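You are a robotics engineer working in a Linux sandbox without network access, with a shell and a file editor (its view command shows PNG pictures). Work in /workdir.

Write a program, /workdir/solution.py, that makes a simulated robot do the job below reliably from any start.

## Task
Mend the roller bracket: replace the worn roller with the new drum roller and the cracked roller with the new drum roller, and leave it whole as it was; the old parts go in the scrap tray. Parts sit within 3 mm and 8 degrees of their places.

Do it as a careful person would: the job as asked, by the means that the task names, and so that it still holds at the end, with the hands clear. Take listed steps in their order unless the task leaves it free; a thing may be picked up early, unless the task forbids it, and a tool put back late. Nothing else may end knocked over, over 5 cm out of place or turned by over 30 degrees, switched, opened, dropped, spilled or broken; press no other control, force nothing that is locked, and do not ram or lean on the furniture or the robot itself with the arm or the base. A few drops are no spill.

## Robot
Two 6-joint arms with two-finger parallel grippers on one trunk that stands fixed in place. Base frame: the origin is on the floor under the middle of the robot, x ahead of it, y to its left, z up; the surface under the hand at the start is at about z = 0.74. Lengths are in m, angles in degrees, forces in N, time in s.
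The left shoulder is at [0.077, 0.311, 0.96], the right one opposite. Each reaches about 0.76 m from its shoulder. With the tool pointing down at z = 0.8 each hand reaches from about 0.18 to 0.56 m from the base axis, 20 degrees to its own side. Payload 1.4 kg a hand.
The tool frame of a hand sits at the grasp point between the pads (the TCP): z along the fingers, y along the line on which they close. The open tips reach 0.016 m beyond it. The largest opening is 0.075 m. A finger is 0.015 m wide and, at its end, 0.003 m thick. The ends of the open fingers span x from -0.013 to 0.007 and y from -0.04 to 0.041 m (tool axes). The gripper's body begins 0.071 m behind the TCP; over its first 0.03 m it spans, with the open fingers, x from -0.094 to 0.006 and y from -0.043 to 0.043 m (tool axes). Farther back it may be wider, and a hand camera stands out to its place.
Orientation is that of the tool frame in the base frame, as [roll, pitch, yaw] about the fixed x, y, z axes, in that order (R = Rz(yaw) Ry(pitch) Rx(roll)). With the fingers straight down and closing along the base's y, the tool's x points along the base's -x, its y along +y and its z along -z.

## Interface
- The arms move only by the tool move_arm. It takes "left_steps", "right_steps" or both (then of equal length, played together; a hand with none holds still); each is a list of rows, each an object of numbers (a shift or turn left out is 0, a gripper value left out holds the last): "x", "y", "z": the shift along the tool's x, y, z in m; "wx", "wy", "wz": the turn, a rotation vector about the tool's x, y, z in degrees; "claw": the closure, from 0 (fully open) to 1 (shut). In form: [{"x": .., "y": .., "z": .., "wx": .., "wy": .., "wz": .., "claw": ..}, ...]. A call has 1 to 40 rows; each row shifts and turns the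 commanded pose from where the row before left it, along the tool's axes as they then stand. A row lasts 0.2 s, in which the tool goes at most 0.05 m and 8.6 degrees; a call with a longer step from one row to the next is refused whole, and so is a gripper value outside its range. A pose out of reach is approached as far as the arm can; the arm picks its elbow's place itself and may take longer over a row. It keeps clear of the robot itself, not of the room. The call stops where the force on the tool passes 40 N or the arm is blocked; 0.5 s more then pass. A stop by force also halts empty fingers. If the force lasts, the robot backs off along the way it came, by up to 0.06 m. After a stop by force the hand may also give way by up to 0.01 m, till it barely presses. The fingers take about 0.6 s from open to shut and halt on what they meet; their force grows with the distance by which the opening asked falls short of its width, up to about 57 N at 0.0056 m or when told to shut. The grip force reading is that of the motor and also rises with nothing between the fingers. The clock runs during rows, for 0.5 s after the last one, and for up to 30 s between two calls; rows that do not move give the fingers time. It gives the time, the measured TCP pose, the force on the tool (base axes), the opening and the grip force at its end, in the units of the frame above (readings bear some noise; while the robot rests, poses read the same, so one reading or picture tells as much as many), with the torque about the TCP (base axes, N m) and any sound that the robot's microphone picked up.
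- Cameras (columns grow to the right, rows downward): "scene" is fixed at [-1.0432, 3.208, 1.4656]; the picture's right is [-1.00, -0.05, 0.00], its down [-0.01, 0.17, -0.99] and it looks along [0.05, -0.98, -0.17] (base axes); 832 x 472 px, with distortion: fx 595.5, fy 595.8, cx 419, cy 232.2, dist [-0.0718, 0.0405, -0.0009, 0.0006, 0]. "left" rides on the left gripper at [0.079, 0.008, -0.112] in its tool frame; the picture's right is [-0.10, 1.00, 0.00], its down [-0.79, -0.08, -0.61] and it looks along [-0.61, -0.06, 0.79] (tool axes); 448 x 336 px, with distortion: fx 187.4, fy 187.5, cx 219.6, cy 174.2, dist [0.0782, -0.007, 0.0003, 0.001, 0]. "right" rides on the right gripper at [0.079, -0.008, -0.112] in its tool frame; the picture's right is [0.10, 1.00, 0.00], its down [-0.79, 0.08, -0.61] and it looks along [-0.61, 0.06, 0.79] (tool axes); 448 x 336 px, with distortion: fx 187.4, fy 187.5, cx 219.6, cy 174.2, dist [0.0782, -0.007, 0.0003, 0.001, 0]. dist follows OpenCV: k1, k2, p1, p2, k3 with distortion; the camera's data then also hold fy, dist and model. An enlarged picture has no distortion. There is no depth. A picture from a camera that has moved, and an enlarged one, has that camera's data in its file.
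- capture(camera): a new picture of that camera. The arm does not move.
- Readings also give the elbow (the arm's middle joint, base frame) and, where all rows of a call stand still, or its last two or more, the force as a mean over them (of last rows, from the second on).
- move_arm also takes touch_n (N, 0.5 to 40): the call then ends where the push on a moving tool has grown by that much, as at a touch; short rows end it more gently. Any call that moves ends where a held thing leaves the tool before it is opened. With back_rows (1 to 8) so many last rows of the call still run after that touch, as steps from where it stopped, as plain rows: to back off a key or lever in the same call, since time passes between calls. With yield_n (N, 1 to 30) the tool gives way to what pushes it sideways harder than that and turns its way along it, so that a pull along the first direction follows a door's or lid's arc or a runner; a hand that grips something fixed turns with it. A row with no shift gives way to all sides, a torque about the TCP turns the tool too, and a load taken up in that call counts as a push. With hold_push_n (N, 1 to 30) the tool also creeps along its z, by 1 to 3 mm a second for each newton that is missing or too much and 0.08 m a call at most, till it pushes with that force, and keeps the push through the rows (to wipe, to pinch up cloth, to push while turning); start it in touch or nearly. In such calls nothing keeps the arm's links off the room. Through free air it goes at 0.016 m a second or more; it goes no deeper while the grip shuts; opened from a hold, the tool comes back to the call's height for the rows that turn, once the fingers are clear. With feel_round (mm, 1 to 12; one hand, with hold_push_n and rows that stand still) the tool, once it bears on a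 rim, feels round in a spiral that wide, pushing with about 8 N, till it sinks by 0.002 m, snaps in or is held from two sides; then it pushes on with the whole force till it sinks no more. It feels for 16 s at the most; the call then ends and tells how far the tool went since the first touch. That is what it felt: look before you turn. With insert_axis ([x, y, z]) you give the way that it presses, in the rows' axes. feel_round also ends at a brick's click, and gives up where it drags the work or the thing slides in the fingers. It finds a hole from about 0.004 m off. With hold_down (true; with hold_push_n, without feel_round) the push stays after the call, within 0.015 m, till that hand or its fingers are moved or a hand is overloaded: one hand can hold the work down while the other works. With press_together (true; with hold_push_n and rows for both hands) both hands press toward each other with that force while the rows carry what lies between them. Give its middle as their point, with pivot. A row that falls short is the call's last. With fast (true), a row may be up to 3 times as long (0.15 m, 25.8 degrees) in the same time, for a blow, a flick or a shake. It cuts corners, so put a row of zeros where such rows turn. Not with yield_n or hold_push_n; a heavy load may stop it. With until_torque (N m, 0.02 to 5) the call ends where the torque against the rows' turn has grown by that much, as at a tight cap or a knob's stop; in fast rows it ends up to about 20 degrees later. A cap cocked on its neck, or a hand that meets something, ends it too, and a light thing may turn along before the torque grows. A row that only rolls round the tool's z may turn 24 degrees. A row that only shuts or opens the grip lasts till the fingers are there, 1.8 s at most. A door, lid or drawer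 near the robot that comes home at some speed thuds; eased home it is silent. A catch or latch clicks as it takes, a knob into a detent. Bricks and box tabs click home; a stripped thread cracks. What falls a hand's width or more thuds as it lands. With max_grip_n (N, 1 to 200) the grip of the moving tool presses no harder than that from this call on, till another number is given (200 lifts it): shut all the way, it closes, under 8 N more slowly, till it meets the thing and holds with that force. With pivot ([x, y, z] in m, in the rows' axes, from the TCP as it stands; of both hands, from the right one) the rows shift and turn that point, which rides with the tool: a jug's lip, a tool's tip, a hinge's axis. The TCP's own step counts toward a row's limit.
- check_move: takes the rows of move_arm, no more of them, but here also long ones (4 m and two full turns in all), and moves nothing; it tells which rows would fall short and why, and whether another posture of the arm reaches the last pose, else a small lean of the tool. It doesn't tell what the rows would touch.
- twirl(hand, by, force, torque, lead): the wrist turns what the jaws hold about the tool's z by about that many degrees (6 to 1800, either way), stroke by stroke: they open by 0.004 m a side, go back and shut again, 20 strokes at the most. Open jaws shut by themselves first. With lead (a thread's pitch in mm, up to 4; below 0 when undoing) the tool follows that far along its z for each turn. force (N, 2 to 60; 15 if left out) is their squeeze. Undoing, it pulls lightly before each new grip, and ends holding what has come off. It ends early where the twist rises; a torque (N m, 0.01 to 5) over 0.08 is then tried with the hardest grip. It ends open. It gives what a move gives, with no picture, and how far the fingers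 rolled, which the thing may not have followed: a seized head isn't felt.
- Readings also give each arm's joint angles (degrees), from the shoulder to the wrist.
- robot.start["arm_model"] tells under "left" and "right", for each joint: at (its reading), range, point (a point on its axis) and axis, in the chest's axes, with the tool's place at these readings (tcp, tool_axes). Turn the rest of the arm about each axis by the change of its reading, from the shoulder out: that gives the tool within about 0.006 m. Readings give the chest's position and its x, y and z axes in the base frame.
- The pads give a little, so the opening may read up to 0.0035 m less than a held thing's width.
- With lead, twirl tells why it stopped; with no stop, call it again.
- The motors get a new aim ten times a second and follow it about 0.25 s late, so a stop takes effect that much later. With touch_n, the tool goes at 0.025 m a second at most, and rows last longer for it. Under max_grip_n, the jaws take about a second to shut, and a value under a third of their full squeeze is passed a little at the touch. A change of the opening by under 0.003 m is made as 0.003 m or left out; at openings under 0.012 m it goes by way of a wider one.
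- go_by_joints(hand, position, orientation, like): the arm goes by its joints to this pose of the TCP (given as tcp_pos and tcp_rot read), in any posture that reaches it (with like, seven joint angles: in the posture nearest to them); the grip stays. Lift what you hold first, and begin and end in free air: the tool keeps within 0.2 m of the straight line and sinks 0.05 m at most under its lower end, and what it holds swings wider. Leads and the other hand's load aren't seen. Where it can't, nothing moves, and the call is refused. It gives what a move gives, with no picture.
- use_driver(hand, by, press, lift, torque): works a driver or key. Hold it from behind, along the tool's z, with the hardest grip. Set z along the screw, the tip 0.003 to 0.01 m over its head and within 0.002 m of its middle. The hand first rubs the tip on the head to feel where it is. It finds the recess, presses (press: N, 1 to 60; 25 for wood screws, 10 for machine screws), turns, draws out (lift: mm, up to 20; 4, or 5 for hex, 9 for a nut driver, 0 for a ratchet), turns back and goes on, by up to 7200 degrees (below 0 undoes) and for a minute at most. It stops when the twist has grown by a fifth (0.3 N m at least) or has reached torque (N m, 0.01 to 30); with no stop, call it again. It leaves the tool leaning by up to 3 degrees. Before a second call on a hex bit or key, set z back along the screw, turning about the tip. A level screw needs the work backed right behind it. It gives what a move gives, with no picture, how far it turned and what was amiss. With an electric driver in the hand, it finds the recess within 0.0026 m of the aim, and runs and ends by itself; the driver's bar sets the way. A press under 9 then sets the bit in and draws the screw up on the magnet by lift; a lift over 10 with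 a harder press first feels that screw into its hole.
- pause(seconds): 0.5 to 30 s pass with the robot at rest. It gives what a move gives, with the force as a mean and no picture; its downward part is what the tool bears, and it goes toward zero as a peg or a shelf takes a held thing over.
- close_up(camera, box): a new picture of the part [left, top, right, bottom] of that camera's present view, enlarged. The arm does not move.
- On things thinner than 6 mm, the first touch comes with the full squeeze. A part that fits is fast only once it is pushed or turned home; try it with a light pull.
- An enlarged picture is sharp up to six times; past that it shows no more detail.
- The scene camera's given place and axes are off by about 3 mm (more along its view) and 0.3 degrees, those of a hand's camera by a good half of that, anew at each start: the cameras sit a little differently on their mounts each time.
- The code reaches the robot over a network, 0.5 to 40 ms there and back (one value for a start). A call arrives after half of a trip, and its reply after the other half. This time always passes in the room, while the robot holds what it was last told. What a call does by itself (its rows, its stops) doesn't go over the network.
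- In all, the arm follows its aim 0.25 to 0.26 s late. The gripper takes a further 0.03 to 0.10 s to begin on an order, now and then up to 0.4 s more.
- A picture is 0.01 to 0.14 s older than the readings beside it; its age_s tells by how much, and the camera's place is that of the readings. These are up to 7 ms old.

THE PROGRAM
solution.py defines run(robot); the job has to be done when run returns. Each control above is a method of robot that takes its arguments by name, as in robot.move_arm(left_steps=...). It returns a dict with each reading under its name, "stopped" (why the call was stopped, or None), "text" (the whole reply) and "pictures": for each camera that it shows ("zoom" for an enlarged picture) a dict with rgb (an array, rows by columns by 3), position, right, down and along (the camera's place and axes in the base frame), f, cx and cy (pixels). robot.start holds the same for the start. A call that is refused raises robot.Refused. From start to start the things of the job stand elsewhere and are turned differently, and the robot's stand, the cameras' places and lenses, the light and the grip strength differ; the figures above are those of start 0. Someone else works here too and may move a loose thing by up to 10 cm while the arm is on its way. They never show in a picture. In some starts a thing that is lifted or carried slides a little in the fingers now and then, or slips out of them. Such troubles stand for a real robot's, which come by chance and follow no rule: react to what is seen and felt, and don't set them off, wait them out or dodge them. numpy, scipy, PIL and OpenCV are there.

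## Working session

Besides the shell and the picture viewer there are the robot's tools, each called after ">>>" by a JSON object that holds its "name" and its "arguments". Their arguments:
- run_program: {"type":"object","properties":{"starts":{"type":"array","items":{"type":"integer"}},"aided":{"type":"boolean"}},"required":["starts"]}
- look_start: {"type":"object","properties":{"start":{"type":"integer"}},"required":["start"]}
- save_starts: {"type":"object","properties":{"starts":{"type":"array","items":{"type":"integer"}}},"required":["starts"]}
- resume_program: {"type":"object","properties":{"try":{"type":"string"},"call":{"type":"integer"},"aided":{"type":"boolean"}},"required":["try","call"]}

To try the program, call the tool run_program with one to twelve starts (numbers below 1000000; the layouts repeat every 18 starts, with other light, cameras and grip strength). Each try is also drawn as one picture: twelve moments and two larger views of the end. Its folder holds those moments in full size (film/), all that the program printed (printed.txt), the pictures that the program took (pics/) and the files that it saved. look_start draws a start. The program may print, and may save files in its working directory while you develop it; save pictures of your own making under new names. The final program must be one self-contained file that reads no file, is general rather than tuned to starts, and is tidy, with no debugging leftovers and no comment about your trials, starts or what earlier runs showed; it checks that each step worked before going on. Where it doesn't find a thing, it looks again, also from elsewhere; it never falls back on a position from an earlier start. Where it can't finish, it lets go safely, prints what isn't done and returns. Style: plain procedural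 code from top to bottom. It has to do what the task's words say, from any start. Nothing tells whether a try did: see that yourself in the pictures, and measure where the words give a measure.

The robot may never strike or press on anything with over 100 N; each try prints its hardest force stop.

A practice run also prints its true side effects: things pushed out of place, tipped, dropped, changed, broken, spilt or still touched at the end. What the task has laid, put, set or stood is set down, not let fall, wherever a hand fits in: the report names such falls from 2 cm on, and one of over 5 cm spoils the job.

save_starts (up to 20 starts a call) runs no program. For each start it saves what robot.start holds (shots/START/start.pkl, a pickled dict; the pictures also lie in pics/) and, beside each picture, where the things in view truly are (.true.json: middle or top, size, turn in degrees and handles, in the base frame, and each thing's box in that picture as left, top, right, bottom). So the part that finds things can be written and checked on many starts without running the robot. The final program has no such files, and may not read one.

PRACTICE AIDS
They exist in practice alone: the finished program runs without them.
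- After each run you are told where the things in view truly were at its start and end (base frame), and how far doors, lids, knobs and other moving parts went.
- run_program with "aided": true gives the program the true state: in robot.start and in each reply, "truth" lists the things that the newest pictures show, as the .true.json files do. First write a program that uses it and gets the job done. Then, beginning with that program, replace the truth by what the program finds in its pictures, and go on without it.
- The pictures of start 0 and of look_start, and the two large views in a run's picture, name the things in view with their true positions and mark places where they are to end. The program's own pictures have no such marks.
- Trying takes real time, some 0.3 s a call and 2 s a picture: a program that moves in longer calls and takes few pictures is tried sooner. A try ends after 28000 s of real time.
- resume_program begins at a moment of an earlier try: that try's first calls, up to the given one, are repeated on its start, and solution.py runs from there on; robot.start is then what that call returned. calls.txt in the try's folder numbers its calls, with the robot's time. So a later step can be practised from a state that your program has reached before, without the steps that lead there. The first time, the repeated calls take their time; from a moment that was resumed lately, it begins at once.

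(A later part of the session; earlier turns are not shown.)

```bash
cd /workdir; cat src/s1_geometry.py src/s2_arm.py
```

```text
"""Mend the roller bracket with two arms.

Each outer shaft carries a roller, a spacer and a push-fit clip.  Shaft by shaft the clip and the
spacer are taken off and laid on the table, the old roller goes to the scrap tray, a new roller
goes on, and the spacer and the clip go back.  Things are found by fitting edge models of them to
the pictures of the hand cameras, afresh before every grip and every fit.

Poses are 4 x 4 matrices in metres.  The sizes of the models are in millimetres.
"""
import cv2
import numpy as np
from numpy.linalg import inv, norm
from scipy.optimize import least_squares
from scipy.spatial import ConvexHull
from scipy.spatial.transform import Rotation

MM = 0.001
TABLE = 0.74
UP = np.array([0.0, 0.0, 1.0])


class Trouble(Exception):
    """A step of the job that could not be done."""


# ------------------------------------------------------------------------------------ geometry

def frame(rotation=np.eye(3), place=(0, 0, 0)):
    pose = np.eye(4)
    pose[:3, :3] = rotation
    pose[:3, 3] = place
    return pose


def spin(vector):
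    """The rotation matrix of a rotation vector in radians."""
    return cv2.Rodrigues(np.array(vector, float))[0]


def spin_vector(rotation):
    return cv2.Rodrigues(np.array(rotation, float))[0].ravel()


def upright(place=(0, 0, 0), yaw=0.0):
    return frame(spin(UP * np.radians(yaw)), place)


def yaw_of(pose):
    return np.degrees(np.arctan2(pose[1, 0], pose[0, 0]))


def wrapped(angle, period=360):
    return (angle + period / 2) % period - period / 2


def raised(pose, height, axis=UP):
    return frame(place=np.asarray(axis) * height) @ pose


def apply(pose, points):
    return np.asarray(points) @ pose[:3, :3].T + pose[:3, 3]


def gap(to, start):
    """The shift and the rotation vector, in base axes, that lead from start to the pose to."""
    return np.concatenate([to[:3, 3] - start[:3, 3], spin_vector(to[:3, :3] @ start[:3, :3].T)])


def advanced(pose, step):
    return frame(spin(step[3:]) @ pose[:3, :3], pose[:3, 3] + step[:3])


def turned_about(pose, vector, pivot):
    rotation = spin(vector)
    return frame(rotation, pivot - rotation @ pivot) @ pose


# ------------------------------------------------------------------------------------ the arms
# The joints are springs with friction.  Moves are planned joint by joint, with the lead that
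# friction needs, and then sent as rows.  A hand's "tilt" and "shift" turn its readings into the
# pose that its camera shows it to have.

JOINTS = [0, 1, 3, 4, 5, 6]
STIFFNESS = np.array([80, 80, 80, 10, 10, 10])              # N m per radian
FRICTION = np.array([0.4, 1.0, 1.0, 1.25, 1.05, 0.78])      # degrees of lead before a joint moves
OPENING = 0.075
TIP = np.array([4, 0, 16]) * MM                             # between the lowest fingertip corners


def make_hand(robot, name):
    start = robot.start
    model = start["arm_model"][name]
    chest = frame(np.array(start["chest axes"]).T, start["chest position"])
    axes = np.array(model["axis"])[JOINTS] @ chest[:3, :3].T
    tool = Rotation.from_matrix(np.array(model["tool_axes"]).T).as_matrix()
    hand = dict(robot=robot, name=name, side=1 if name == "left" else -1,
                at=np.array(model["at"])[JOINTS], range=np.array(model["range"])[JOINTS],
                axes=axes / norm(axes, axis=1)[:, None],
                points=apply(chest, np.array(model["point"])[JOINTS]),
                tool=chest @ frame(tool, model["tcp"]),
                sag=np.array([0, -0.25, -0.1, -0.1, 0, 0]),
                tilt=np.eye(3), shift=np.zeros(3), mount=np.zeros(3), held=None)
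    read(hand, start)
    hand["aim"] = hand["pose"]
    hand["camera"] = dict(start["pictures"][name])
    hand["camera"]["in_tool"] = inv(hand["pose"]) @ camera_frame(hand["camera"])
    return hand


def forward(hand, joints):
    """The tool's pose and the Jacobian at these joint angles."""
    pose = np.eye(4)
    axes, points = [], []
    for axis, point, angle in zip(hand["axes"], hand["points"], np.radians(joints - hand["at"])):
        axes.append(pose[:3, :3] @ axis)
        points.append(apply(pose, point))
        pose = pose @ turned_about(np.eye(4), axis * angle, point)
    pose = pose @ hand["tool"]
    return pose, np.vstack([np.cross(axes, pose[:3, 3] - points).T, np.transpose(axes)])


def inverse(hand, pose, joints):
    """Joint angles near the given ones that put the tool at pose, and whether they get there."""
    low, high = hand["range"].T
    for _ in range(25):
        now, jacobian = forward(hand, joints)
        error = gap(pose, now)
        if np.abs(error).max() < 3e-5:
            return joints, True
        step = np.degrees(np.linalg.solve(jacobian.T @ jacobian + 1e-5 * np.eye(6),
                                          jacobian.T @ error))
        joints = np.clip(joints + step * min(1, 20 / np.abs(step).max()), low, high)
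    return joints, False


def read(hand, reply):
    name = hand["name"]
    rotation = Rotation.from_euler("xyz", reply[name + "_tcp_rot"], degrees=True).as_matrix()
    hand["pose"] = frame(rotation, reply[name + "_tcp_pos"])
    hand["joints"] = inverse(hand, hand["pose"], np.array(reply[name + "_joint angles"])[JOINTS])[0]
    hand["width"] = reply[name + "_gripper_width"]
    hand["reply"] = reply


def where(hand):
    """Where the tool truly is."""
    return frame(hand["tilt"] @ hand["pose"][:3, :3], hand["pose"][:3, 3] + hand["shift"])


def as_read(hand, pose):
    """What the readings say when the tool truly is at pose."""
    return frame(hand["tilt"].T @ pose[:3, :3], pose[:3, 3] - hand["shift"])


def stance(tip, yaw, lean):
    """The tool pose with the fingertips at tip, pointing down and by lean towards yaw."""
    rotation = (spin(UP * np.radians(yaw)) @ spin([0, -np.radians(lean), 0])
                @ np.diag([-1.0, 1.0, -1.0]))
    return frame(rotation, np.asarray(tip) - rotation @ TIP)


def resting_pose(hand):
    return stance((0.28, hand["side"] * 0.47, 0.97), hand["side"] * 25, 10)


def friction(joints):
    return FRICTION + [0, 1.15 * np.sin(np.radians(max(joints[1], 0))), 0, 0, 0, 0]


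def drive(hand, aims, rest=1, claw=None, **options):
    """Send the arm through these joint aims.  Tells whether it got through without a stop."""
    rows = []
    for joints in aims:
        pose = forward(hand, np.clip(joints, hand["range"][:, 0] + 0.3, hand["range"][:, 1] - 0.3))[0]
        step = gap(pose, hand["aim"])
        count = int(max(norm(step[:3]) / 0.049, np.degrees(norm(step[3:])) / 8.5)) + 1
        for _ in range(count):
            own = step.reshape(2, 3) @ hand["aim"][:3, :3] / count
            rows.append(dict(zip(("x", "y", "z", "wx", "wy", "wz"),
                                 map(float, [*own[0], *np.degrees(own[1])]))))
            hand["aim"] = advanced(hand["aim"], step / count)
    rows += [{"x": 0.0} for _ in range(rest)]
    if claw is not None:
        rows[0]["claw"] = float(claw)
    for first in range(0, len(rows), 40):
        steps = {hand["name"] + "_steps": rows[first:first + 40]}
        read(hand, hand["robot"].move_arm(**steps, **options))
        if hand["reply"]["stopped"]:
            hand["aim"] = hand["pose"]
            return False
    return True


def glide(hand, goals, step=0.025, turn=6.0, free=True):
    """Move in straight lines through the goals.  In free air the arm's sag is learnt on the way."""
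    joints, start = hand["joints"], hand["pose"]
    travel = np.zeros(6)
    aims = []
    for goal in goals:
        way = gap(as_read(hand, goal), start)
        count = int(max(norm(way[:3]) / step, np.degrees(norm(way[3:])) / turn)) + 1
        for index in range(1, count + 1):
            reached = inverse(hand, advanced(start, way * index / count), joints)[0]
            change = reached - joints
            travel = np.where(change * travel > 0, travel + change, change)
            joints = reached
            aims.append(joints + hand["sag"] + np.clip(travel / 0.15, -1, 1) * friction(joints))
        start = advanced(start, way)
    if not drive(hand, aims):
        return False
    if free:
        short = joints - hand["joints"]
        if np.any(np.abs(short) > friction(joints) + 1):
            hand["aim"] = forward(hand, aims[-1] - short)[0]
        else:
            hand["sag"] += 0.25 * np.clip(short, -0.6, 0.6) * (np.abs(travel) > 0.8)
    return True


def settle(hand, goal, within, point=TIP, tries=8):
    """Nudge the joints till a point of the tool is within (sideways, in height) of its goal."""
    goal = as_read(hand, goal)
    weight = 1 / np.array([within[0], within[0], within[1], *np.radians([1.2, 1.2, 2.0])])
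    extra = np.zeros(6)
    for _ in range(tries):
        joints = hand["joints"]
        error = np.concatenate([apply(goal, point) - apply(hand["pose"], point),
                                gap(goal, hand["pose"])[3:]]) * weight
        if max(norm(error[:2]), abs(error[2]), norm(error[3:])) < 1:
            return True
        jacobian = forward(hand, joints)[1]
        jacobian[:3] += np.cross(jacobian[3:].T, hand["pose"][:3, :3] @ point).T
        jacobian *= np.radians(1) * weight[:, None]
        reluctance = np.diag([12, 12, 12, 1, 1, 0.5])
        change = np.linalg.solve(jacobian.T @ jacobian + reluctance * 0.3, jacobian.T @ error)
        size = np.abs(change)
        way = np.sign(change) * (size * norm(jacobian, axis=0) > 0.35)
        lead = friction(joints) + np.minimum(size, 1.8 * size - 0.3) + extra
        drive(hand, [joints + hand["sag"] + way * lead], rest=2)
        gain = (hand["joints"] - joints) * way
        extra += np.abs(way) * np.where(gain < 0.4 * size, 0.12, np.where(gain > 1.5 * size, -0.12, 0))
    return False


def bear(hand, joints, forces, rest=2):
    """From these joint angles push straight up (N; below 0 down) with each force in turn."""
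    per_newton = np.degrees(forward(hand, joints)[1].T[:, :3] @ hand["tilt"][2] / STIFFNESS)
    return drive(hand, [joints + hand["sag"] + force * per_newton for force in forces], rest)


def jaws(hand, opening):
    """Let the arm go slack where it is and set the fingers."""
    drive(hand, [hand["joints"] + hand["sag"]], rest=5, claw=1 - min(opening / OPENING, 1))
```

```bash
cd /workdir; cat src/s3_vision.py src/s4_models.py
```

```text
# ------------------------------------------------------------------------------------ shapes
# A shape has edges (points with their direction), barrels (upright cylinders, whose outline
# depends on the eye) and solids (convex bodies that hide edges).

def circle(radius, z, count=40):
    angle = np.arange(count) * 2 * np.pi / count
    cos, sin, zero = np.cos(angle), np.sin(angle), np.zeros(count)
    return np.column_stack([radius * cos * MM, radius * sin * MM, zero + z * MM, -sin, cos, zero])


def line(start, end, count):
    start, way = np.array(start, float), np.subtract(end, start)
    part = (np.arange(count)[:, None] + 0.5) / count
    return np.hstack([(start + way * part) * MM, np.tile(way / norm(way), (count, 1))])


def solid(points):
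    return np.unique(ConvexHull(points).equations.round(6), axis=0)


def drum(*profile):
    return solid(np.vstack([circle(radius, z, 16)[:, :3] for radius, z in profile]))


def barrel(radius, low, high):
    return np.array([0, 0, low, 0, 0, high, radius]) * MM


def make_shape(edges, barrels=(), solids=()):
    return dict(edges=np.vstack(edges), barrels=list(barrels), solids=list(solids))


def placed(shape, pose):
    edges = shape["edges"]
    return make_shape([np.hstack([apply(pose, edges[:, :3]), edges[:, 3:] @ pose[:3, :3].T])],
                      [np.r_[apply(pose, b[:3]), apply(pose, b[3:6]), b[6]] for b in shape["barrels"]],
                      [planes @ inv(pose) for planes in shape["solids"]])


def joined(shapes):
    return make_shape([shape["edges"] for shape in shapes],
                      [b for shape in shapes for b in shape["barrels"]],
                      [s for shape in shapes for s in shape["solids"]])


def hidden(points, eye, solids, margin):
    """Which points have a solid, grown by margin, between them and the eye."""
    out = np.zeros(len(points), bool)
    for planes in solids:
        here = points @ planes[:, :3].T + planes[:, 3] - margin
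        there = planes[:, :3] @ eye + planes[:, 3] - margin
        part = here / np.where(np.abs(here - there) < 1e-12, 1e-12, here - there)
        enter = np.where((here > 0) & (there <= 0), part, 0).max(1)
        leave = np.where((here <= 0) & (there > 0), part, 1).min(1)
        out |= (enter < leave) & ~((here > 0) & (there > 0)).any(1)
    return out


def outline(shape, eye):
    """All edges of a shape as they lie for an eye in the shape's frame."""
    edges = [shape["edges"]]
    for tube in shape["barrels"]:
        low, high, radius = tube[:3], tube[3:6], tube[6]
        axis = (high - low) / norm(high - low)
        toward = eye - low - axis * ((eye - low) @ axis)
        cos = min(1, radius / norm(toward))
        toward /= norm(toward)
        for side in (1, -1):
            out = radius * (cos * toward + side * np.sqrt(1 - cos * cos) * np.cross(axis, toward))
            edges.append(line((low + out) / MM, (high + out) / MM, 4 + int(norm(high - low) / 0.004)))
    return np.vstack(edges)


# ------------------------------------------------------------------------------------ pictures

def camera_frame(picture):
    axes = np.array([picture["right"], picture["down"], picture["along"]]).T
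    return frame(Rotation.from_matrix(axes).as_matrix(), picture["position"])


def project(view, points):
    local = (np.asarray(points) - view["frame"][:3, 3]) @ view["frame"][:3, :3]
    depth = np.maximum(local[..., 2], 1e-3)
    x, y = local[..., 0] / depth, local[..., 1] / depth
    if "dist" in view:
        k1, k2, p1, p2, _ = view["dist"]
        r2 = np.minimum(x * x + y * y, 4)
        k = 1 + k1 * r2 + k2 * r2 * r2
        x, y = (x * k + 2 * p1 * x * y + p2 * (r2 + 2 * x * x),
                y * k + p1 * (r2 + 2 * y * y) + 2 * p2 * x * y)
    return np.stack([view["cx"] + view["f"] * x, view["cy"] + view.get("fy", view["f"]) * y], -1)


def make_view(picture):
    """A picture with its tone (brightness, warmth, purpleness) and its edge tensor."""
    view = dict(picture)
    red, green, blue = cv2.split(np.log(cv2.GaussianBlur(view["rgb"].astype(np.float32), (0, 0), 0.9) + 15))
    view["tone"] = cv2.merge([(red + green + blue) / 3, 1.5 * cv2.GaussianBlur(red - blue, (0, 0), 0.6),
                              cv2.GaussianBlur(red + blue - 2 * green, (0, 0), 0.6)])
    dx = cv2.Sobel(view["tone"], cv2.CV_32F, 1, 0) / 8
    dy = cv2.Sobel(view["tone"], cv2.CV_32F, 0, 1) / 8
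    view["tensor"] = cv2.merge([(dx * dx).sum(2), (dx * dy).sum(2), (dy * dy).sum(2)])
    grain = np.sqrt(np.percentile(view["tensor"][..., 0] + view["tensor"][..., 2], 40))
    view["knee"] = 3 * grain + 0.004
    view["maps"] = {}
    return view


def aim_view(hand, view):
    """Place a view's camera, and the gripper that blocks it, by what is known of the hand."""
    view["tool"] = frame(hand["tilt"] @ view["read"][:3, :3], view["read"][:3, 3] + hand["shift"])
    view["frame"] = view["tool"] @ frame(place=-hand["mount"]) @ inv(view["read"]) @ camera_frame(view)
    view["gripper"] = [apply(view["tool"], corners) for corners in gripper_corners(view["width"])]
    view["screens"] = [solid(corners) for corners in view["gripper"]]
    return view


def take_view(hand, centre=None, radius=None):
    """A new picture from the hand: whole, or enlarged about a ball at centre."""
    robot, camera = hand["robot"], hand["camera"]
    picture = None
    if centre is not None:
        camera["frame"] = where(hand) @ frame(place=-hand["mount"]) @ camera["in_tool"]
        size = np.array(camera["rgb"].shape[1::-1])
        rim = project(camera, centre + radius * circle(1000, 0, 8)[:, :3] @ camera["frame"][:3, :3].T)
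        half = np.minimum(max(np.ptp(rim, axis=0).max() / 2, 38), size / 2 - 1)
        middle = np.clip((rim.min(0) + rim.max(0)) / 2, half, size - half)
        box = [int(edge) for edge in (*(middle - half), *(middle + half))]
        picture = robot.close_up(camera=hand["name"], box=box)["pictures"]["zoom"]
    if picture is None:
        picture = robot.capture(camera=hand["name"])["pictures"][hand["name"]]
    view = make_view(picture)
    view.update(read=hand["pose"], width=hand["width"])
    return aim_view(hand, view)


def open_pixels(view):
    """Where the gripper does not block the picture."""
    mask = np.ones(view["rgb"].shape[:2], np.uint8)
    for corners in view["gripper"]:
        corners = np.vstack([corners, *((corners + corner) / 2 for corner in corners)])
        cv2.fillConvexPoly(mask, cv2.convexHull(project(view, corners).astype(np.int32)), 0)
    reach = 2 * int(view["f"] / 45) + 1
    return cv2.erode(mask, np.ones((reach, reach)))


def seen_edges(view, shape, pose, screens):
    """The shape's edge points that show in the view, with their pixels and their normals."""
    eye = apply(inv(pose), view["frame"][:3, 3])
    edges = outline(shape, eye)
    points = apply(pose, edges[:, :3])
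    pixels = project(view, points)
    shown = np.all((pixels > 3) & (pixels < np.array(view["rgb"].shape[1::-1]) - 4), axis=1)
    shown[shown] = ~hidden(edges[shown, :3], eye, shape["solids"], -0.0003)
    shown[shown] = ~hidden(points[shown], view["frame"][:3, 3], screens, 0.0012)
    points, pixels = points[shown], pixels[shown]
    along = project(view, points + edges[shown, 3:] @ pose[:3, :3].T * 1e-4) - pixels
    return points, pixels, along[:, ::-1] * [-1, 1] / (norm(along, axis=1)[:, None] + 1e-12)


def edge_strength(view, tensor, nx, ny):
    """How surely (0 to 1) there is an edge with this normal, and its raw contrast."""
    across = tensor[..., 0] * nx * nx + 2 * tensor[..., 1] * nx * ny + tensor[..., 2] * ny * ny
    clear = np.maximum(3 * across - 2 * (tensor[..., 0] + tensor[..., 2]), 0)
    return clear / (clear + view["knee"] ** 2), np.sqrt(np.maximum(across, 0))


def ridges(view, pixels, normals, reach):
    """Offsets and sureness of the picture's edges along each normal."""
    offsets = np.arange(-reach - 1, reach + 2)
    spots = (pixels[:, None] + normals[:, None] * offsets[None, :, None]).astype(np.float32)
    tensor = cv2.remap(view["tensor"], spots[..., 0], spots[..., 1], cv2.INTER_LINEAR)
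    sure, raw = edge_strength(view, tensor, normals[:, :1], normals[:, 1:])
    before, here, after = raw[:, :-2], raw[:, 1:-1], raw[:, 2:]
    peak = (here >= before) & (here > after)
    fine = np.where(peak, 0.5 * (after - before) / np.maximum(2 * here - before - after, 1e-9), 0)
    return offsets[1:-1] + fine, peak * sure[:, 1:-1]


def agreement(view, shape, pose, screens):
    """The share of the shape's visible edges that the picture bears out."""
    _, pixels, normals = seen_edges(view, shape, pose, screens)
    if len(pixels) < 15:
        return 0.0
    offsets, sure = ridges(view, pixels, normals, 3)
    return float((sure * np.exp(-0.5 * (offsets / 1.2) ** 2)).max(1).mean())


def fit(view, shape, pose, prior, leeway, screens, sigmas=(4, 2.5, 1.7, 1.2)):
    """Draw a pose to the picture's edges.  leeway is its likely error about the prior, along
    (mm) and about (degrees) the prior's own axes.  Gives the pose and its agreement."""
    own = np.kron(np.eye(2), prior[:3, :3].T)
    stiff = own / np.r_[np.multiply(leeway[:3], MM), np.radians(leeway[3:])][:, None]
    for sigma in sigmas:
        points, pixels, normals = seen_edges(view, shape, pose, screens)
        if len(points) < 15:
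            return pose, 0.0
        offsets, sure = ridges(view, pixels, normals, int(3 * sigma + 3))
        slope = np.column_stack([((project(view, points + axis * 1e-5) - pixels) * normals).sum(1) / 1e-5
                                 for axis in np.eye(3)])
        jacobian = np.hstack([slope, np.cross(points - pose[:3, 3], slope)])
        local = apply(inv(pose), points)
        for _ in range(6):
            moved = ((project(view, apply(pose, local)) - pixels) * normals).sum(1)
            pull = sure * np.exp(-0.5 * ((offsets - moved[:, None]) / sigma) ** 2)
            total = pull.sum(1)
            error = (pull * offsets).sum(1) / (total + 1e-9) - moved
            weight = total / (total + 0.25) / (2 * sigma * sigma)
            pose = advanced(pose, np.linalg.solve(
                jacobian.T @ (jacobian * weight[:, None]) + stiff.T @ stiff,
                jacobian.T @ (weight * error) + stiff.T @ stiff @ gap(prior, pose)))
    return pose, agreement(view, shape, pose, screens)


def edge_maps(view, blur):
    """For twelve directions, how much more edge there is near each pixel than around it."""
    if blur not in view["maps"]:
        maps = []
        for angle in np.arange(12) * np.pi / 12:
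            sure = edge_strength(view, view["tensor"], np.cos(angle), np.sin(angle))[0]
            near = cv2.dilate(sure.astype(np.float32), np.ones((blur, blur)))
            near = cv2.GaussianBlur(near, (0, 0), 0.4 * blur)
            maps.append(near - 0.6 * cv2.GaussianBlur(near, (0, 0), 3 * blur))
        view["maps"][blur] = np.array(maps)
    return view["maps"][blur]


def sweep(view, shape, starts, reach, blur, keep, masked=True):
    """The likeliest poses when each start is slid up to reach across its own x-y plane."""
    maps = edge_maps(view, blur) * (open_pixels(view) if masked else 1)
    maps = np.pad(maps, ((0, 0), (1, 1), (1, 1)))
    found = []
    for start in starts:
        points, _, normals = seen_edges(view, shape, start, ())
        if len(points) < 15:
            continue
        total = len(outline(shape, apply(inv(start), view["frame"][:3, 3])))
        share = min(1, len(points) / (0.45 * total))
        every = len(points) // 160 + 1
        points, normals = points[::every], normals[::every]
        pitch = 0.6 * blur * norm(points.mean(0) - view["frame"][:3, 3]) / view["f"]
        ticks = np.linspace(-reach, reach, 2 * int(reach / pitch) + 3)
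        shifts = np.stack(np.meshgrid(ticks, ticks), -1) @ start[:3, :2].T
        pixels = np.rint(project(view, points + shifts[:, :, None]) + 1).astype(int)
        pixels = np.clip(pixels, 0, np.array(maps.shape[:0:-1]) - 1)
        direction = np.rint(np.arctan2(normals[:, 1], normals[:, 0]) * 12 / np.pi).astype(int) % 12
        score = maps[direction, pixels[..., 1], pixels[..., 0]].mean(2) * share
        peaks = score == cv2.dilate(score, np.ones((5, 5)))
        for index in np.argsort(-score[peaks])[:keep]:
            found.append((score[peaks][index], frame(place=shifts[peaks][index]) @ start))
    best = []
    for _, pose in sorted(found, key=lambda entry: -entry[0]):
        if len(best) < keep and all(norm(gap(pose, other) * [1, 1, 1, 0, 0, 0.03]) > 0.004 for other in best):
            best.append(pose)
    return best


# ------------------------------------------------------------------------------------ models
# Parts have their origin in the middle of their underside.  The bracket has its origin on the
# table under its middle, x along it and y towards its flange.

SHAFTS = ((-125, 15), (125, 15))
IDLER = (0, -15)
SHAFT_TOP = 74
SEATS = {"roller": 21, "spacer": 55, "clip": 63}


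def gripper_corners(width):
    """The corners of the convex pieces of the gripper, in the tool frame."""
    pieces = [[(x, y, z) for x in (-94, 8) for y in (-46, 46) for z in (-71, -104)],
              [(x, y, z) for x in (-75, 8) for y in (-46, 46) for z in (-62, -71)]]
    tip, knee, base = (4, -9.7, 2.4, 16), (4, -27.6, 7.3, -11.3), (7, -61, 24, -62)
    for side in (1, -1):
        for levels in ((tip, knee), (knee, base)):
            pieces.append([(x, side * (width / MM / 2 + y), z) for near, far, thick, z in levels
                           for x in (near, far) for y in (0, thick)])
    return [np.array(piece) * MM for piece in pieces]


def finger_shape(width):
    edges = []
    for side in (1, -1):
        def at(x, y, z):
            return x, side * (width / MM / 2 + 0.17 + y), z
        edges += [line(at(4, 0.5, 16), at(4, 1.9, 16), 4), line(at(4, 2.4, 16), at(4, 7.3, -11.3), 12),
                  line(at(4, 7.3, -11.3), at(6, 17.5, -40), 12), line(at(4, 0, 16), at(-9.7, 0, 16), 6),
                  line(at(-9.7, 0, 16), at(-46.5, 0, -40), 20)]
    return make_shape(edges)


def roller_shape():
    edges = [circle(29, 9), circle(29, 25), circle(27.1, 27), circle(21.5, 27),
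             circle(11, 34, 28), circle(6.25, 33, 20)]
    return make_shape(edges, [barrel(29, 9, 25), barrel(11, 27, 33)],
                      [drum((27, 7), (29, 9), (29, 25), (27, 27)), drum((11, 0), (11, 31))])


def spacer_shape():
    return make_shape([circle(12.3, 0, 36), circle(12.3, 6.7, 36), circle(6.4, 7, 20)],
                      [barrel(12.3, 0, 7)], [drum((12.3, 0), (12.3, 7))])


def clip_shape():
    corners = [apply(upright(yaw=yaw), corner) for yaw in (0, 120, 240)
               for corner in ((2, 17.05, 0), (-2, 17.05, 0), (-8.1, 4.7, 0))]
    top = UP * 8.8
    edges = [circle(6.3, 8.8, 20)]
    for index, (start, end) in enumerate(zip(corners, corners[1:] + corners[:1])):
        count = 7 if index % 3 else 2
        edges += [line(start, end, count), line(start + top, end + top, count)]
        if index % 3 < 2:
            edges.append(line(start + UP, start + top - UP, 2))
    return make_shape(edges, [], [solid(0.97 * MM * np.vstack([corners, corners + top]))])


def frame_shape():
    """What never leaves the bracket: plate, flange, shafts, washers and the idler's stack."""
    edges = [line((60, -61.7, 5), (-60, -61.7, 5), 24), line((170, 62.8, 22), (-170, 62.8, 22), 64),
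             line((170, 59.6, 5), (-170, 59.6, 5), 32)]
    for side in (1, -1):
        edges += [line((side * 169.7, 59.6, 5), (side * 169.7, -28, 5), 20),
                  line((side * 159, -39.2, 5), (side * 60, -61.7, 5), 22),
                  line((side * 169.7, 59.6, 5), (side * 169.7, 59.6, 22), 3)]
    shaft = make_shape([circle(2.95, SHAFT_TOP, 12), circle(13, 21, 24)], [barrel(6, 22, 70)],
                       [drum((6, 21), (6, 70)), drum((13, 18), (13, 21))])
    idler = make_shape([circle(25, 26.9), circle(25, 49.6)], [],
                       [drum((25, 48.6), (25, 49.6)), drum((20, 26.9), (20, 49.6))])
    shapes = [make_shape(edges), placed(idler, seat(IDLER, 0)),
              placed(SHAPES["spacer"], seat(IDLER, SEATS["spacer"])),
              placed(SHAPES["clip"], seat(IDLER, SEATS["clip"]))]
    return joined(shapes + [placed(shaft, seat(spot, 0)) for spot in (*SHAFTS, IDLER)])


def seat(spot, height):
    return frame(place=np.array([*spot, height]) * MM)


SHAPES = {"roller": roller_shape(), "spacer": spacer_shape(), "clip": clip_shape()}
FRAME = frame_shape()
```

```bash
cd /workdir; cat src/s5_survey.py src/s6_plan.py
```

```text
# ------------------------------------------------------------------------------------ finding

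GRID = 0.005
CELLS = np.stack(np.meshgrid(np.arange(0.1, 0.85, GRID), np.arange(-0.6, 0.7, GRID), indexing="ij"), -1)
TRAY_SIZE = np.array([0.21, 0.15])
TRAY_RIM = 0.03
TRAY_FLOOR = 0.004


def bracket_shape(world):
    """The bracket with the parts that are on its shafts."""
    return joined([FRAME] + [placed(SHAPES[part["kind"]], part["on_bracket"])
                             for part in world["parts"] if part["on_bracket"] is not None])


def best_fit(view, shape, starts, leeway, screens, sigmas=(4, 2.5, 1.7, 1.2)):
    fits = [fit(view, shape, start, start, leeway, screens, sigmas) for start in starts]
    return max(fits, key=lambda entry: entry[1], default=(None, 0.0))


def calibrate_mount(hand, view):
    """Find from the fingertips where the camera really sits.  Tells whether they were found."""
    shape, tool = finger_shape(view["width"]), view["tool"]
    starts = [tool @ frame(place=(x * MM, y * MM, 0)) for x in (-3, 0, 3) for y in (-3, 0, 3)]
    pose, score = best_fit(view, shape, starts, (3, 3, 3, 0.01, 0.01, 0.01), (), (5, 4, 3, 2, 1.5, 1.2))
    if score > 0.4:
        hand["mount"] = hand["mount"] + (inv(tool) @ pose)[:3, 3]
    return score > 0.4


def search_bracket(world, view, yaws):
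    """The bracket's best pose in a whole picture, wherever on the table it stands."""
    shape = bracket_shape(world)
    starts = [upright((x, y, TABLE), yaw) for x in (0.35, 0.5) for y in (-0.05, 0.1, 0.25) for yaw in yaws]
    return best_fit(view, shape, sweep(view, shape, starts, 0.08, 5, 8), (30, 30, 20, 4, 4, 8),
                    view["screens"], (5, 4, 3, 2, 1.5, 1.2))


def refind_bracket(world, view, reach=0.05):
    shape, pose = bracket_shape(world), world["bracket"]
    starts = [pose @ upright(yaw=yaw) for yaw in (-5, 0, 5)]
    return best_fit(view, shape, sweep(view, shape, starts, reach, 5, 4), (20, 20, 15, 4, 4, 6),
                    view["screens"], (5, 4, 3, 2, 1.5, 1.2))


def calibrate_hands(world, sightings):
    """Solve for the bracket's place and each hand's tilt and shift from sightings of it."""
    hands = list(world["hands"].values())

    def errors(x):
        bracket = upright((x[0], x[1], TABLE), x[2])
        out = [x[3:] / np.tile([0.006] * 3 + [0.05] * 3, 2)]
        for hand, view, pose in sightings:
            own = x[3:9] if hand is hands[0] else x[9:]
            seen = advanced(view["read"], own) @ inv(view["tool"]) @ pose
            out.append(gap(seen, bracket) / ([0.002] * 3 + [0.008] * 3))
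        return np.concatenate(out)

    start = np.r_[world["bracket"][:2, 3], yaw_of(world["bracket"]), np.zeros(12)]
    x = least_squares(errors, start, loss="soft_l1", x_scale="jac").x
    world["bracket"] = upright((x[0], x[1], TABLE), x[2])
    for hand, own in zip(hands, (x[3:9], x[9:])):
        hand["shift"], hand["tilt"] = own[:3], spin(own[3:])


def top_view(view, height):
    """The view's tone over the table's cells at this height, and which of the cells it shows."""
    points = np.dstack([CELLS, np.full(CELLS.shape[:2], height)])
    pixels = project(view, points).astype(np.float32)
    ahead = (points - view["frame"][:3, 3]) @ view["frame"][:3, 2] > 0.05
    shown = cv2.remap(open_pixels(view), pixels[..., 0], pixels[..., 1], cv2.INTER_NEAREST) * ahead
    return cv2.remap(view["tone"], pixels[..., 0], pixels[..., 1], cv2.INTER_LINEAR), shown > 0


def wood_tone(view):
    """The tone of the bare table in this view: the commonest among the warm ones."""
    tone, shown = top_view(view, TABLE)
    tones = tone[shown]
    warm = tones[(tones[:, 1] > 0.2) & (tones[:, 2] < 0.3)]
    return np.median(warm if len(warm) > 20 else view["tone"].reshape(-1, 3), axis=0)


def search_tray(views):
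    """The pose of the red scrap tray, x along its length, or None."""
    votes = np.zeros(CELLS.shape[:2], np.float32)
    for view in views:
        tone, shown = top_view(view, TABLE + 0.8 * TRAY_RIM)
        off = tone - wood_tone(view)
        votes += shown * np.where((off[..., 2] > 0.4) & (off[..., 1] > 0), 1, -1)
    offsets = np.stack(np.meshgrid(*[np.arange(-30, 31) * GRID] * 2, indexing="ij"), -1)
    best, pose = 0, None
    for yaw in range(-90, 90, 3):
        out = (np.abs(offsets @ upright(yaw=yaw)[:2, :2]) - TRAY_SIZE / 2).max(-1)
        pattern = np.where(out < 0, 1, np.where(out < 0.015, -1, 0)).astype(np.float32)
        score = cv2.filter2D(np.sign(votes), -1, pattern, borderType=cv2.BORDER_CONSTANT) / np.abs(pattern).sum()
        if score.max() > best:
            best = score.max()
            pose = upright((*CELLS[np.unravel_index(score.argmax(), score.shape)], TABLE), yaw)
    return pose if best > 0.6 else None


def bare_table(views):
    """For each cell, how far it is to anything that was not seen to be bare table."""
    votes = np.zeros(CELLS.shape[:2])
    for view in views:
        tone, shown = top_view(view, TABLE)
        off = tone - wood_tone(view)
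        bare = (np.abs(off[..., 1]) < 0.36) & (np.abs(off[..., 2]) < 0.13) & (off[..., 0] > -0.7)
        votes += shown * np.where(bare, 1, -1)
    bare = cv2.medianBlur((votes > 0).astype(np.uint8), 3)
    return cv2.distanceTransform(np.pad(bare, 1), cv2.DIST_L2, 5)[1:-1, 1:-1] * GRID


def tone_on(view, shape, pose, points):
    """The middling tone at those of a shape's own points that the view shows."""
    points = np.asarray(points)[:, :3]
    eye = view["frame"][:3, 3]
    shown = ~hidden(points, apply(inv(pose), eye), shape["solids"], -0.0005)
    shown &= ~hidden(apply(pose, points), eye, view["screens"], 0.001)
    if not shown.any():
        return np.full(3, np.nan)
    pixels = project(view, apply(pose, points[shown])).astype(np.float32)[None]
    return np.median(cv2.remap(view["tone"], pixels[..., 0], pixels[..., 1], cv2.INTER_LINEAR)[0], axis=0)


def is_blue(view, pose):
    """Whether the roller at pose has the blue hub of a new one."""
    return tone_on(view, SHAPES["roller"], pose, circle(9, 34, 16))[1] < -0.3


def search_spares(views):
    """The poses of the new rollers that these whole pictures show, the surest first."""
    shape = SHAPES["roller"]
    found = []
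    for view in views:
        tone, shown = top_view(view, TABLE + 0.03)
        blue = CELLS[shown & (tone[..., 1] < -0.3)]
        tiles = np.unique(np.round(blue / 0.06), axis=0) * 0.06
        starts = [upright((x, y, TABLE + TRAY_FLOOR)) for x, y in tiles]
        for start in sweep(view, shape, starts, 0.035, 3, 6):
            pose, score = fit(view, shape, start, start, (10, 10, 3, 1, 1, 0.1), view["screens"], (2, 1.5, 1.2))
            tyre = tone_on(view, shape, pose, circle(25, 27, 16))
            hub = tone_on(view, shape, pose, circle(9, 34, 16))
            if score > 0.35 and is_blue(view, pose) and tyre[1] > hub[1] + 0.3:
                found.append((score, pose))
    spares = []
    for _, pose in sorted(found, key=lambda entry: -entry[0]):
        if all(norm(pose[:2, 3] - other[:2, 3]) > 0.05 for other in spares):
            spares.append(pose)
    return spares


def survey(world):
    """Look over the table with both hands and fill the world with what stands on it."""
    hands = world["hands"]
    views = {name: [] for name in hands}
    for hand in hands.values():
        glide(hand, [resting_pose(hand)], 0.04, 8)
    for name, hand in hands.items():
        side, mounted = hand["side"], False
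        for x, y, z, yaw, lean in ((0.33, 0.3, 0.98, 0, 0), (0.46, 0.3, 1.0, 0, 14),
                                   (0.35, 0.12, 1.02, -10, 11), (0.33, 0.08, 0.97, -20, 0)):
            glide(hand, [stance((x, side * y, z), side * yaw, lean)], 0.04, 8)
            mounted = mounted or calibrate_mount(hand, take_view(hand, where(hand)[:3, 3], 0.055))
            views[name].append(take_view(hand))
        glide(hand, [resting_pose(hand)], 0.04, 8)
    every = [(hands[name], aim_view(hands[name], view)) for name in hands for view in views[name]]

    pose, score = max((search_bracket(world, views[name][2], range(-154, -20, 8)) for name in hands),
                      key=lambda entry: entry[1])
    for _, view in every:
        if score < 0.42:
            pose, score = search_bracket(world, view, range(0, 360, 8))
    if score < 0.42:
        raise Trouble("the bracket was not found")
    world["bracket"] = upright((*pose[:2, 3], TABLE), yaw_of(pose))
    sightings = []
    for hand, view in every:
        pose, score = refind_bracket(world, view)
        if score > 0.38 and len(seen_edges(view, bracket_shape(world), pose, view["screens"])[0]) > 400:
            sightings.append((hand, view, pose))
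    calibrate_hands(world, sightings)

    every = [aim_view(hand, view) for hand, view in every]
    world["bare"] = bare_table(every)
    world["tray"] = search_tray(views["right"])
    for pose in search_spares(views["left"])[:2]:
        world["parts"].append(make_part("new roller", upright((*pose[:2, 3], TABLE + TRAY_FLOOR))))


# ------------------------------------------------------------------------------------ planning

# By kind, in mm: radius, height, width in the jaws, opening to come in with, and where the lowest
# fingertip corners go: above the part's underside and short of its axis.
SIZES = {"roller": dict(radius=29, height=34, width=58, opening=75, above=9, short=5),
         "spacer": dict(radius=12.3, height=7, width=24.6, opening=44, above=1, short=3.5),
         "clip": dict(radius=17, height=9, width=26.5, opening=46, above=2, short=3.5),
         "pulley": dict(radius=25, height=34, width=50, opening=68, above=14, short=4)}
LEANS = (15, 20, 25, 30, 35, 40)


def make_part(name, pose=None, shaft=None):
    kind = name.split()[-1]
    part = dict(name=name, kind=kind, pose=pose, shaft=shaft, on_bracket=None, known={})
    part.update({key: value * MM for key, value in SIZES[kind].items()})
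    if shaft is not None:
        part["on_bracket"] = seat(SHAFTS[shaft], SEATS[kind])
    return part


def pose_of(world, part):
    return part["pose"] if part["on_bracket"] is None else world["bracket"] @ part["on_bracket"]


def loose_parts(world):
    return [part for part in world["parts"] if part["on_bracket"] is None and part["pose"] is not None]


def obstacles(world, spare=None):
    """What stands on the table as upright posts (x, y, radius, top), but for those at spare."""
    posts = []
    if world["bracket"] is not None:
        own = [(x, 61, 4, 22) for x in range(-170, 171, 17)] + [(x, 5, 55, 5) for x in range(-120, 121, 40)]
        own += [(*IDLER, 25, 50), (*IDLER, 17, SHAFT_TOP)] + [(*spot, 6, SHAFT_TOP) for spot in SHAFTS]
        posts += [(*apply(world["bracket"], (x * MM, y * MM, 0))[:2], radius * MM, TABLE + top * MM)
                  for x, y, radius, top in own]
    if world["tray"] is not None:
        for along in np.linspace(-0.5, 0.5, 11):
            for spot in ((along, 0.5), (along, -0.5), (0.5, along), (-0.5, along)):
                posts.append((*apply(world["tray"], (*(TRAY_SIZE * spot), 0))[:2], 0.003, TABLE + TRAY_RIM))
    for part in world["parts"]:
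        pose = pose_of(world, part)
        if pose is not None:
            posts.append((*pose[:2, 3], part["radius"], pose[2, 3] + part["height"]))
    posts = np.reshape(posts, (-1, 4))
    return posts if spare is None else posts[norm(posts[:, :2] - spare[:2], axis=1) > 0.004]


def hand_balls(pose, width):
    """The hand as balls (x, y, z, radius): the fingers first, then body, wrist and camera."""
    half = width / MM / 2
    balls = [(x, side * (half + y), z, radius) for side in (1, -1)
             for x, y, z, radius in ((-1, 1, 10, 6), (-8, 3, -4, 13), (-16, 6, -26, 21), (-26, 10, -52, 28))]
    balls += [(-20, 0, -92, 42), (-62, 0, -92, 42), (-44, 0, -150, 42), (-44, 0, -205, 45),
              (35, 0, -118, 26), (86, 0, -121, 32)]
    balls = np.array(balls) * MM
    return np.column_stack([apply(pose, balls[:, :3]), balls[:, 3]])


def clearance(balls, posts):
    """The least gap between the balls and the posts."""
    aside = norm(balls[:, None, :2] - posts[:, :2], axis=2) - posts[:, 2]
    above = balls[:, None, 2] - posts[:, 3]
    return np.min(np.hypot(np.maximum(aside, 0), np.maximum(above, 0)) - balls[:, 3:], initial=1)


def strain(hand, pose, width, posts, rise=0.06):
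    """How awkward it is for the hand to work at pose and to rise from it: infinite if it can't."""
    reach = pose[:2, 3] - hand["points"][0, :2]
    joints = np.array([-np.degrees(np.arctan2(reach[1], reach[0])), 35, 95, 35, 90, 0])
    cost = 0.0
    for height in (0, rise):
        joints, reached = inverse(hand, as_read(hand, raised(pose, height)), joints)
        margin = np.minimum(joints - hand["range"][:, 0], hand["range"][:, 1] - joints).min()
        if not reached or margin < 5:
            return np.inf
        cost = max(cost, (max(0, 55 - joints[2]) / 14) ** 2 + (max(0, 15 - margin) / 6) ** 2)
    balls = hand_balls(pose, width)
    room = min(clearance(balls, posts), (balls[:, 0] - balls[:, 3]).min() - 0.145,
               (balls[8:, 2] - balls[8:, 3]).min() - TABLE)
    if room < 0.002:
        return np.inf
    return cost + (max(0, 0.022 - room) / 0.007) ** 2 + ((joints[4] - 90) / 14) ** 2 + (joints[5] / 70) ** 2


def grip_on(part, heading, lean):
    """The tool's pose in the part's frame.  A clip is taken by one corner and the side opposite."""
    aside = 0.0038 * (1 if round(heading) % 120 == 0 else -1) if part["kind"] == "clip" else 0
    return stance(apply(upright(yaw=heading), (-part["short"], aside, part["above"])), heading, lean)


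def best_way(world, hand, part, ways):
    """Of these ways (the part's pose, the grip on it) the least awkward, after its strain."""
    best = (np.inf, None, None)
    for pose, grip in ways:
        tool = pose @ grip
        reach = tool[:2, 3] - hand["points"][0, :2]
        if -tool[:2, 0] @ reach > 0.35 * norm(reach):
            cost = strain(hand, tool, part["opening"], obstacles(world, pose[:3, 3]))
            if cost < best[0]:
                best = (cost, pose, grip)
    return best


def best_grip(world, hand, part, pose, lean):
    step = 60 if part["kind"] == "clip" else 10
    return best_way(world, hand, part, [(pose, grip_on(part, heading, lean)) for heading in range(0, 360, step)])


def best_setting(world, hand, part, grip, target, keyed=False):
    """The best turn for a part in this grip at target; keyed, a clip keeps the target's turn."""
    step = 120 if keyed and part["kind"] == "clip" else 10
    return best_way(world, hand, part, [(target @ upright(yaw=yaw), grip) for yaw in range(0, 360, step)])


def plan_grip(world, hand, part, target=None, keyed=False):
    """The strain and the grip that serve best for taking the part and setting it at target."""
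    pose = pose_of(world, part)
    step = 60 if part["kind"] == "clip" else 360
    best = (np.inf, None)
    for lean in LEANS:
        for heading in range(0, 360, step):
            if part["kind"] == "clip":
                cost, _, grip = best_way(world, hand, part, [(pose, grip_on(part, heading, lean))])
            else:
                cost, _, grip = best_grip(world, hand, part, pose, lean)
            cost += ((lean - 20) / 9) ** 2
            if cost < best[0] and target is not None:
                cost += best_setting(world, hand, part, grip, target, keyed)[0]
            if cost < best[0]:
                best = (cost, grip)
    return best


def plan_steadying(world, helper, pulley, other):
    """The grip on the idler pulley that leaves most room for the other hand, which works at other."""
    theirs = np.vstack([hand_balls(raised(other, height), 0.046) for height in (0, 0.04, 0.08)])
    best = (np.inf, None)
    for lean in LEANS + (45, 50):
        for heading in range(0, 360, 10):
            cost, pose, grip = best_way(world, helper, pulley, [(pose_of(world, pulley), grip_on(pulley, heading, lean))])
            if grip is not None:
                ours = hand_balls(pose @ grip, pulley["opening"])
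                room = np.min(norm(ours[:, None, :3] - theirs[:, :3], axis=2) - ours[:, 3:] - theirs[:, 3])
                cost += (max(0, 0.04 - room) / 0.009) ** 2 + ((lean - 20) / 16) ** 2
                if cost < best[0]:
                    best = (cost, grip)
    if best[1] is None:
        raise Trouble("the other hand cannot reach the bracket to hold it down")
    return best[1]


def free_spots(world, part):
    """Places of bare table with room for the part and the fingers, the nearest to it first."""
    spots = CELLS[::4, ::4][world["bare"][::4, ::4] > part["radius"] + 0.02]
    posts = obstacles(world, None if part["pose"] is None else part["pose"][:3, 3])
    room = (norm(spots[:, None] - posts[:, :2], axis=2) - posts[:, 2]).min(1)
    return spots[room > part["opening"] / 2 + 0.022]


def choose_spot(world, hand, part, grip, then=None):
    """Where on the table the hand best lays the part, for itself or for the hand then."""
    start = (where(hand) if hand["held"] is part else pose_of(world, part))[:2, 3]
    spots = free_spots(world, part)
    way = norm(spots - start, axis=1) / 0.1
    if then is not None:
        way += sum(np.maximum(norm(spots - each["points"][0, :2], axis=1) - 0.48, 0) / 0.03 for each in (hand, then))
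    best = (np.inf, None)
    for index in np.argsort(way)[:120]:
        if way[index] < best[0]:
            target = upright((*spots[index], TABLE))
            cost, pose, _ = best_setting(world, hand, part, grip, target)
            if then is not None and cost + way[index] < best[0]:
                cost += min(best_grip(world, then, part, target, lean)[0] for lean in (20, 30))
            if cost + way[index] < best[0]:
                best = (cost + way[index], pose)
    if best[1] is None:
        raise Trouble(f"there is no free place for the {part['name']}")
    return best[1]


def travel(world, hand, goal):
    """Go to goal by way of the lowest level at which the hand and its load clear everything."""
    start, posts = where(hand), obstacles(world)
    ends = [start, goal]
    level = min(start[2, 3], goal[2, 3])
    for _ in range(20):
        ends = [raised(pose, max(0, level - pose[2, 3])) for pose in (start, goal)]
        room = 1
        for share in np.linspace(0, 1, 16)[1:-1]:
            pose = advanced(ends[0], gap(ends[1], ends[0]) * share)
            balls = hand_balls(pose, hand["width"])
            if hand["held"] is not None:
                part = hand["held"]
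                balls = np.vstack([balls, [*apply(pose @ inv(part["grip"]), UP * part["height"] / 2),
                                           1.1 * part["radius"]]])
            room = min(room, clearance(balls, posts))
        if room > 0.014:
            break
        level += 0.01
    way = [pose for pose, end in zip(ends, (start, goal)) if pose[2, 3] > end[2, 3] + 0.001]
    if not glide(hand, way + [goal]):
        raise Trouble(f"the {hand['name']} arm met something on its way")


def park(world, hand):
    travel(world, hand, resting_pose(hand))
```

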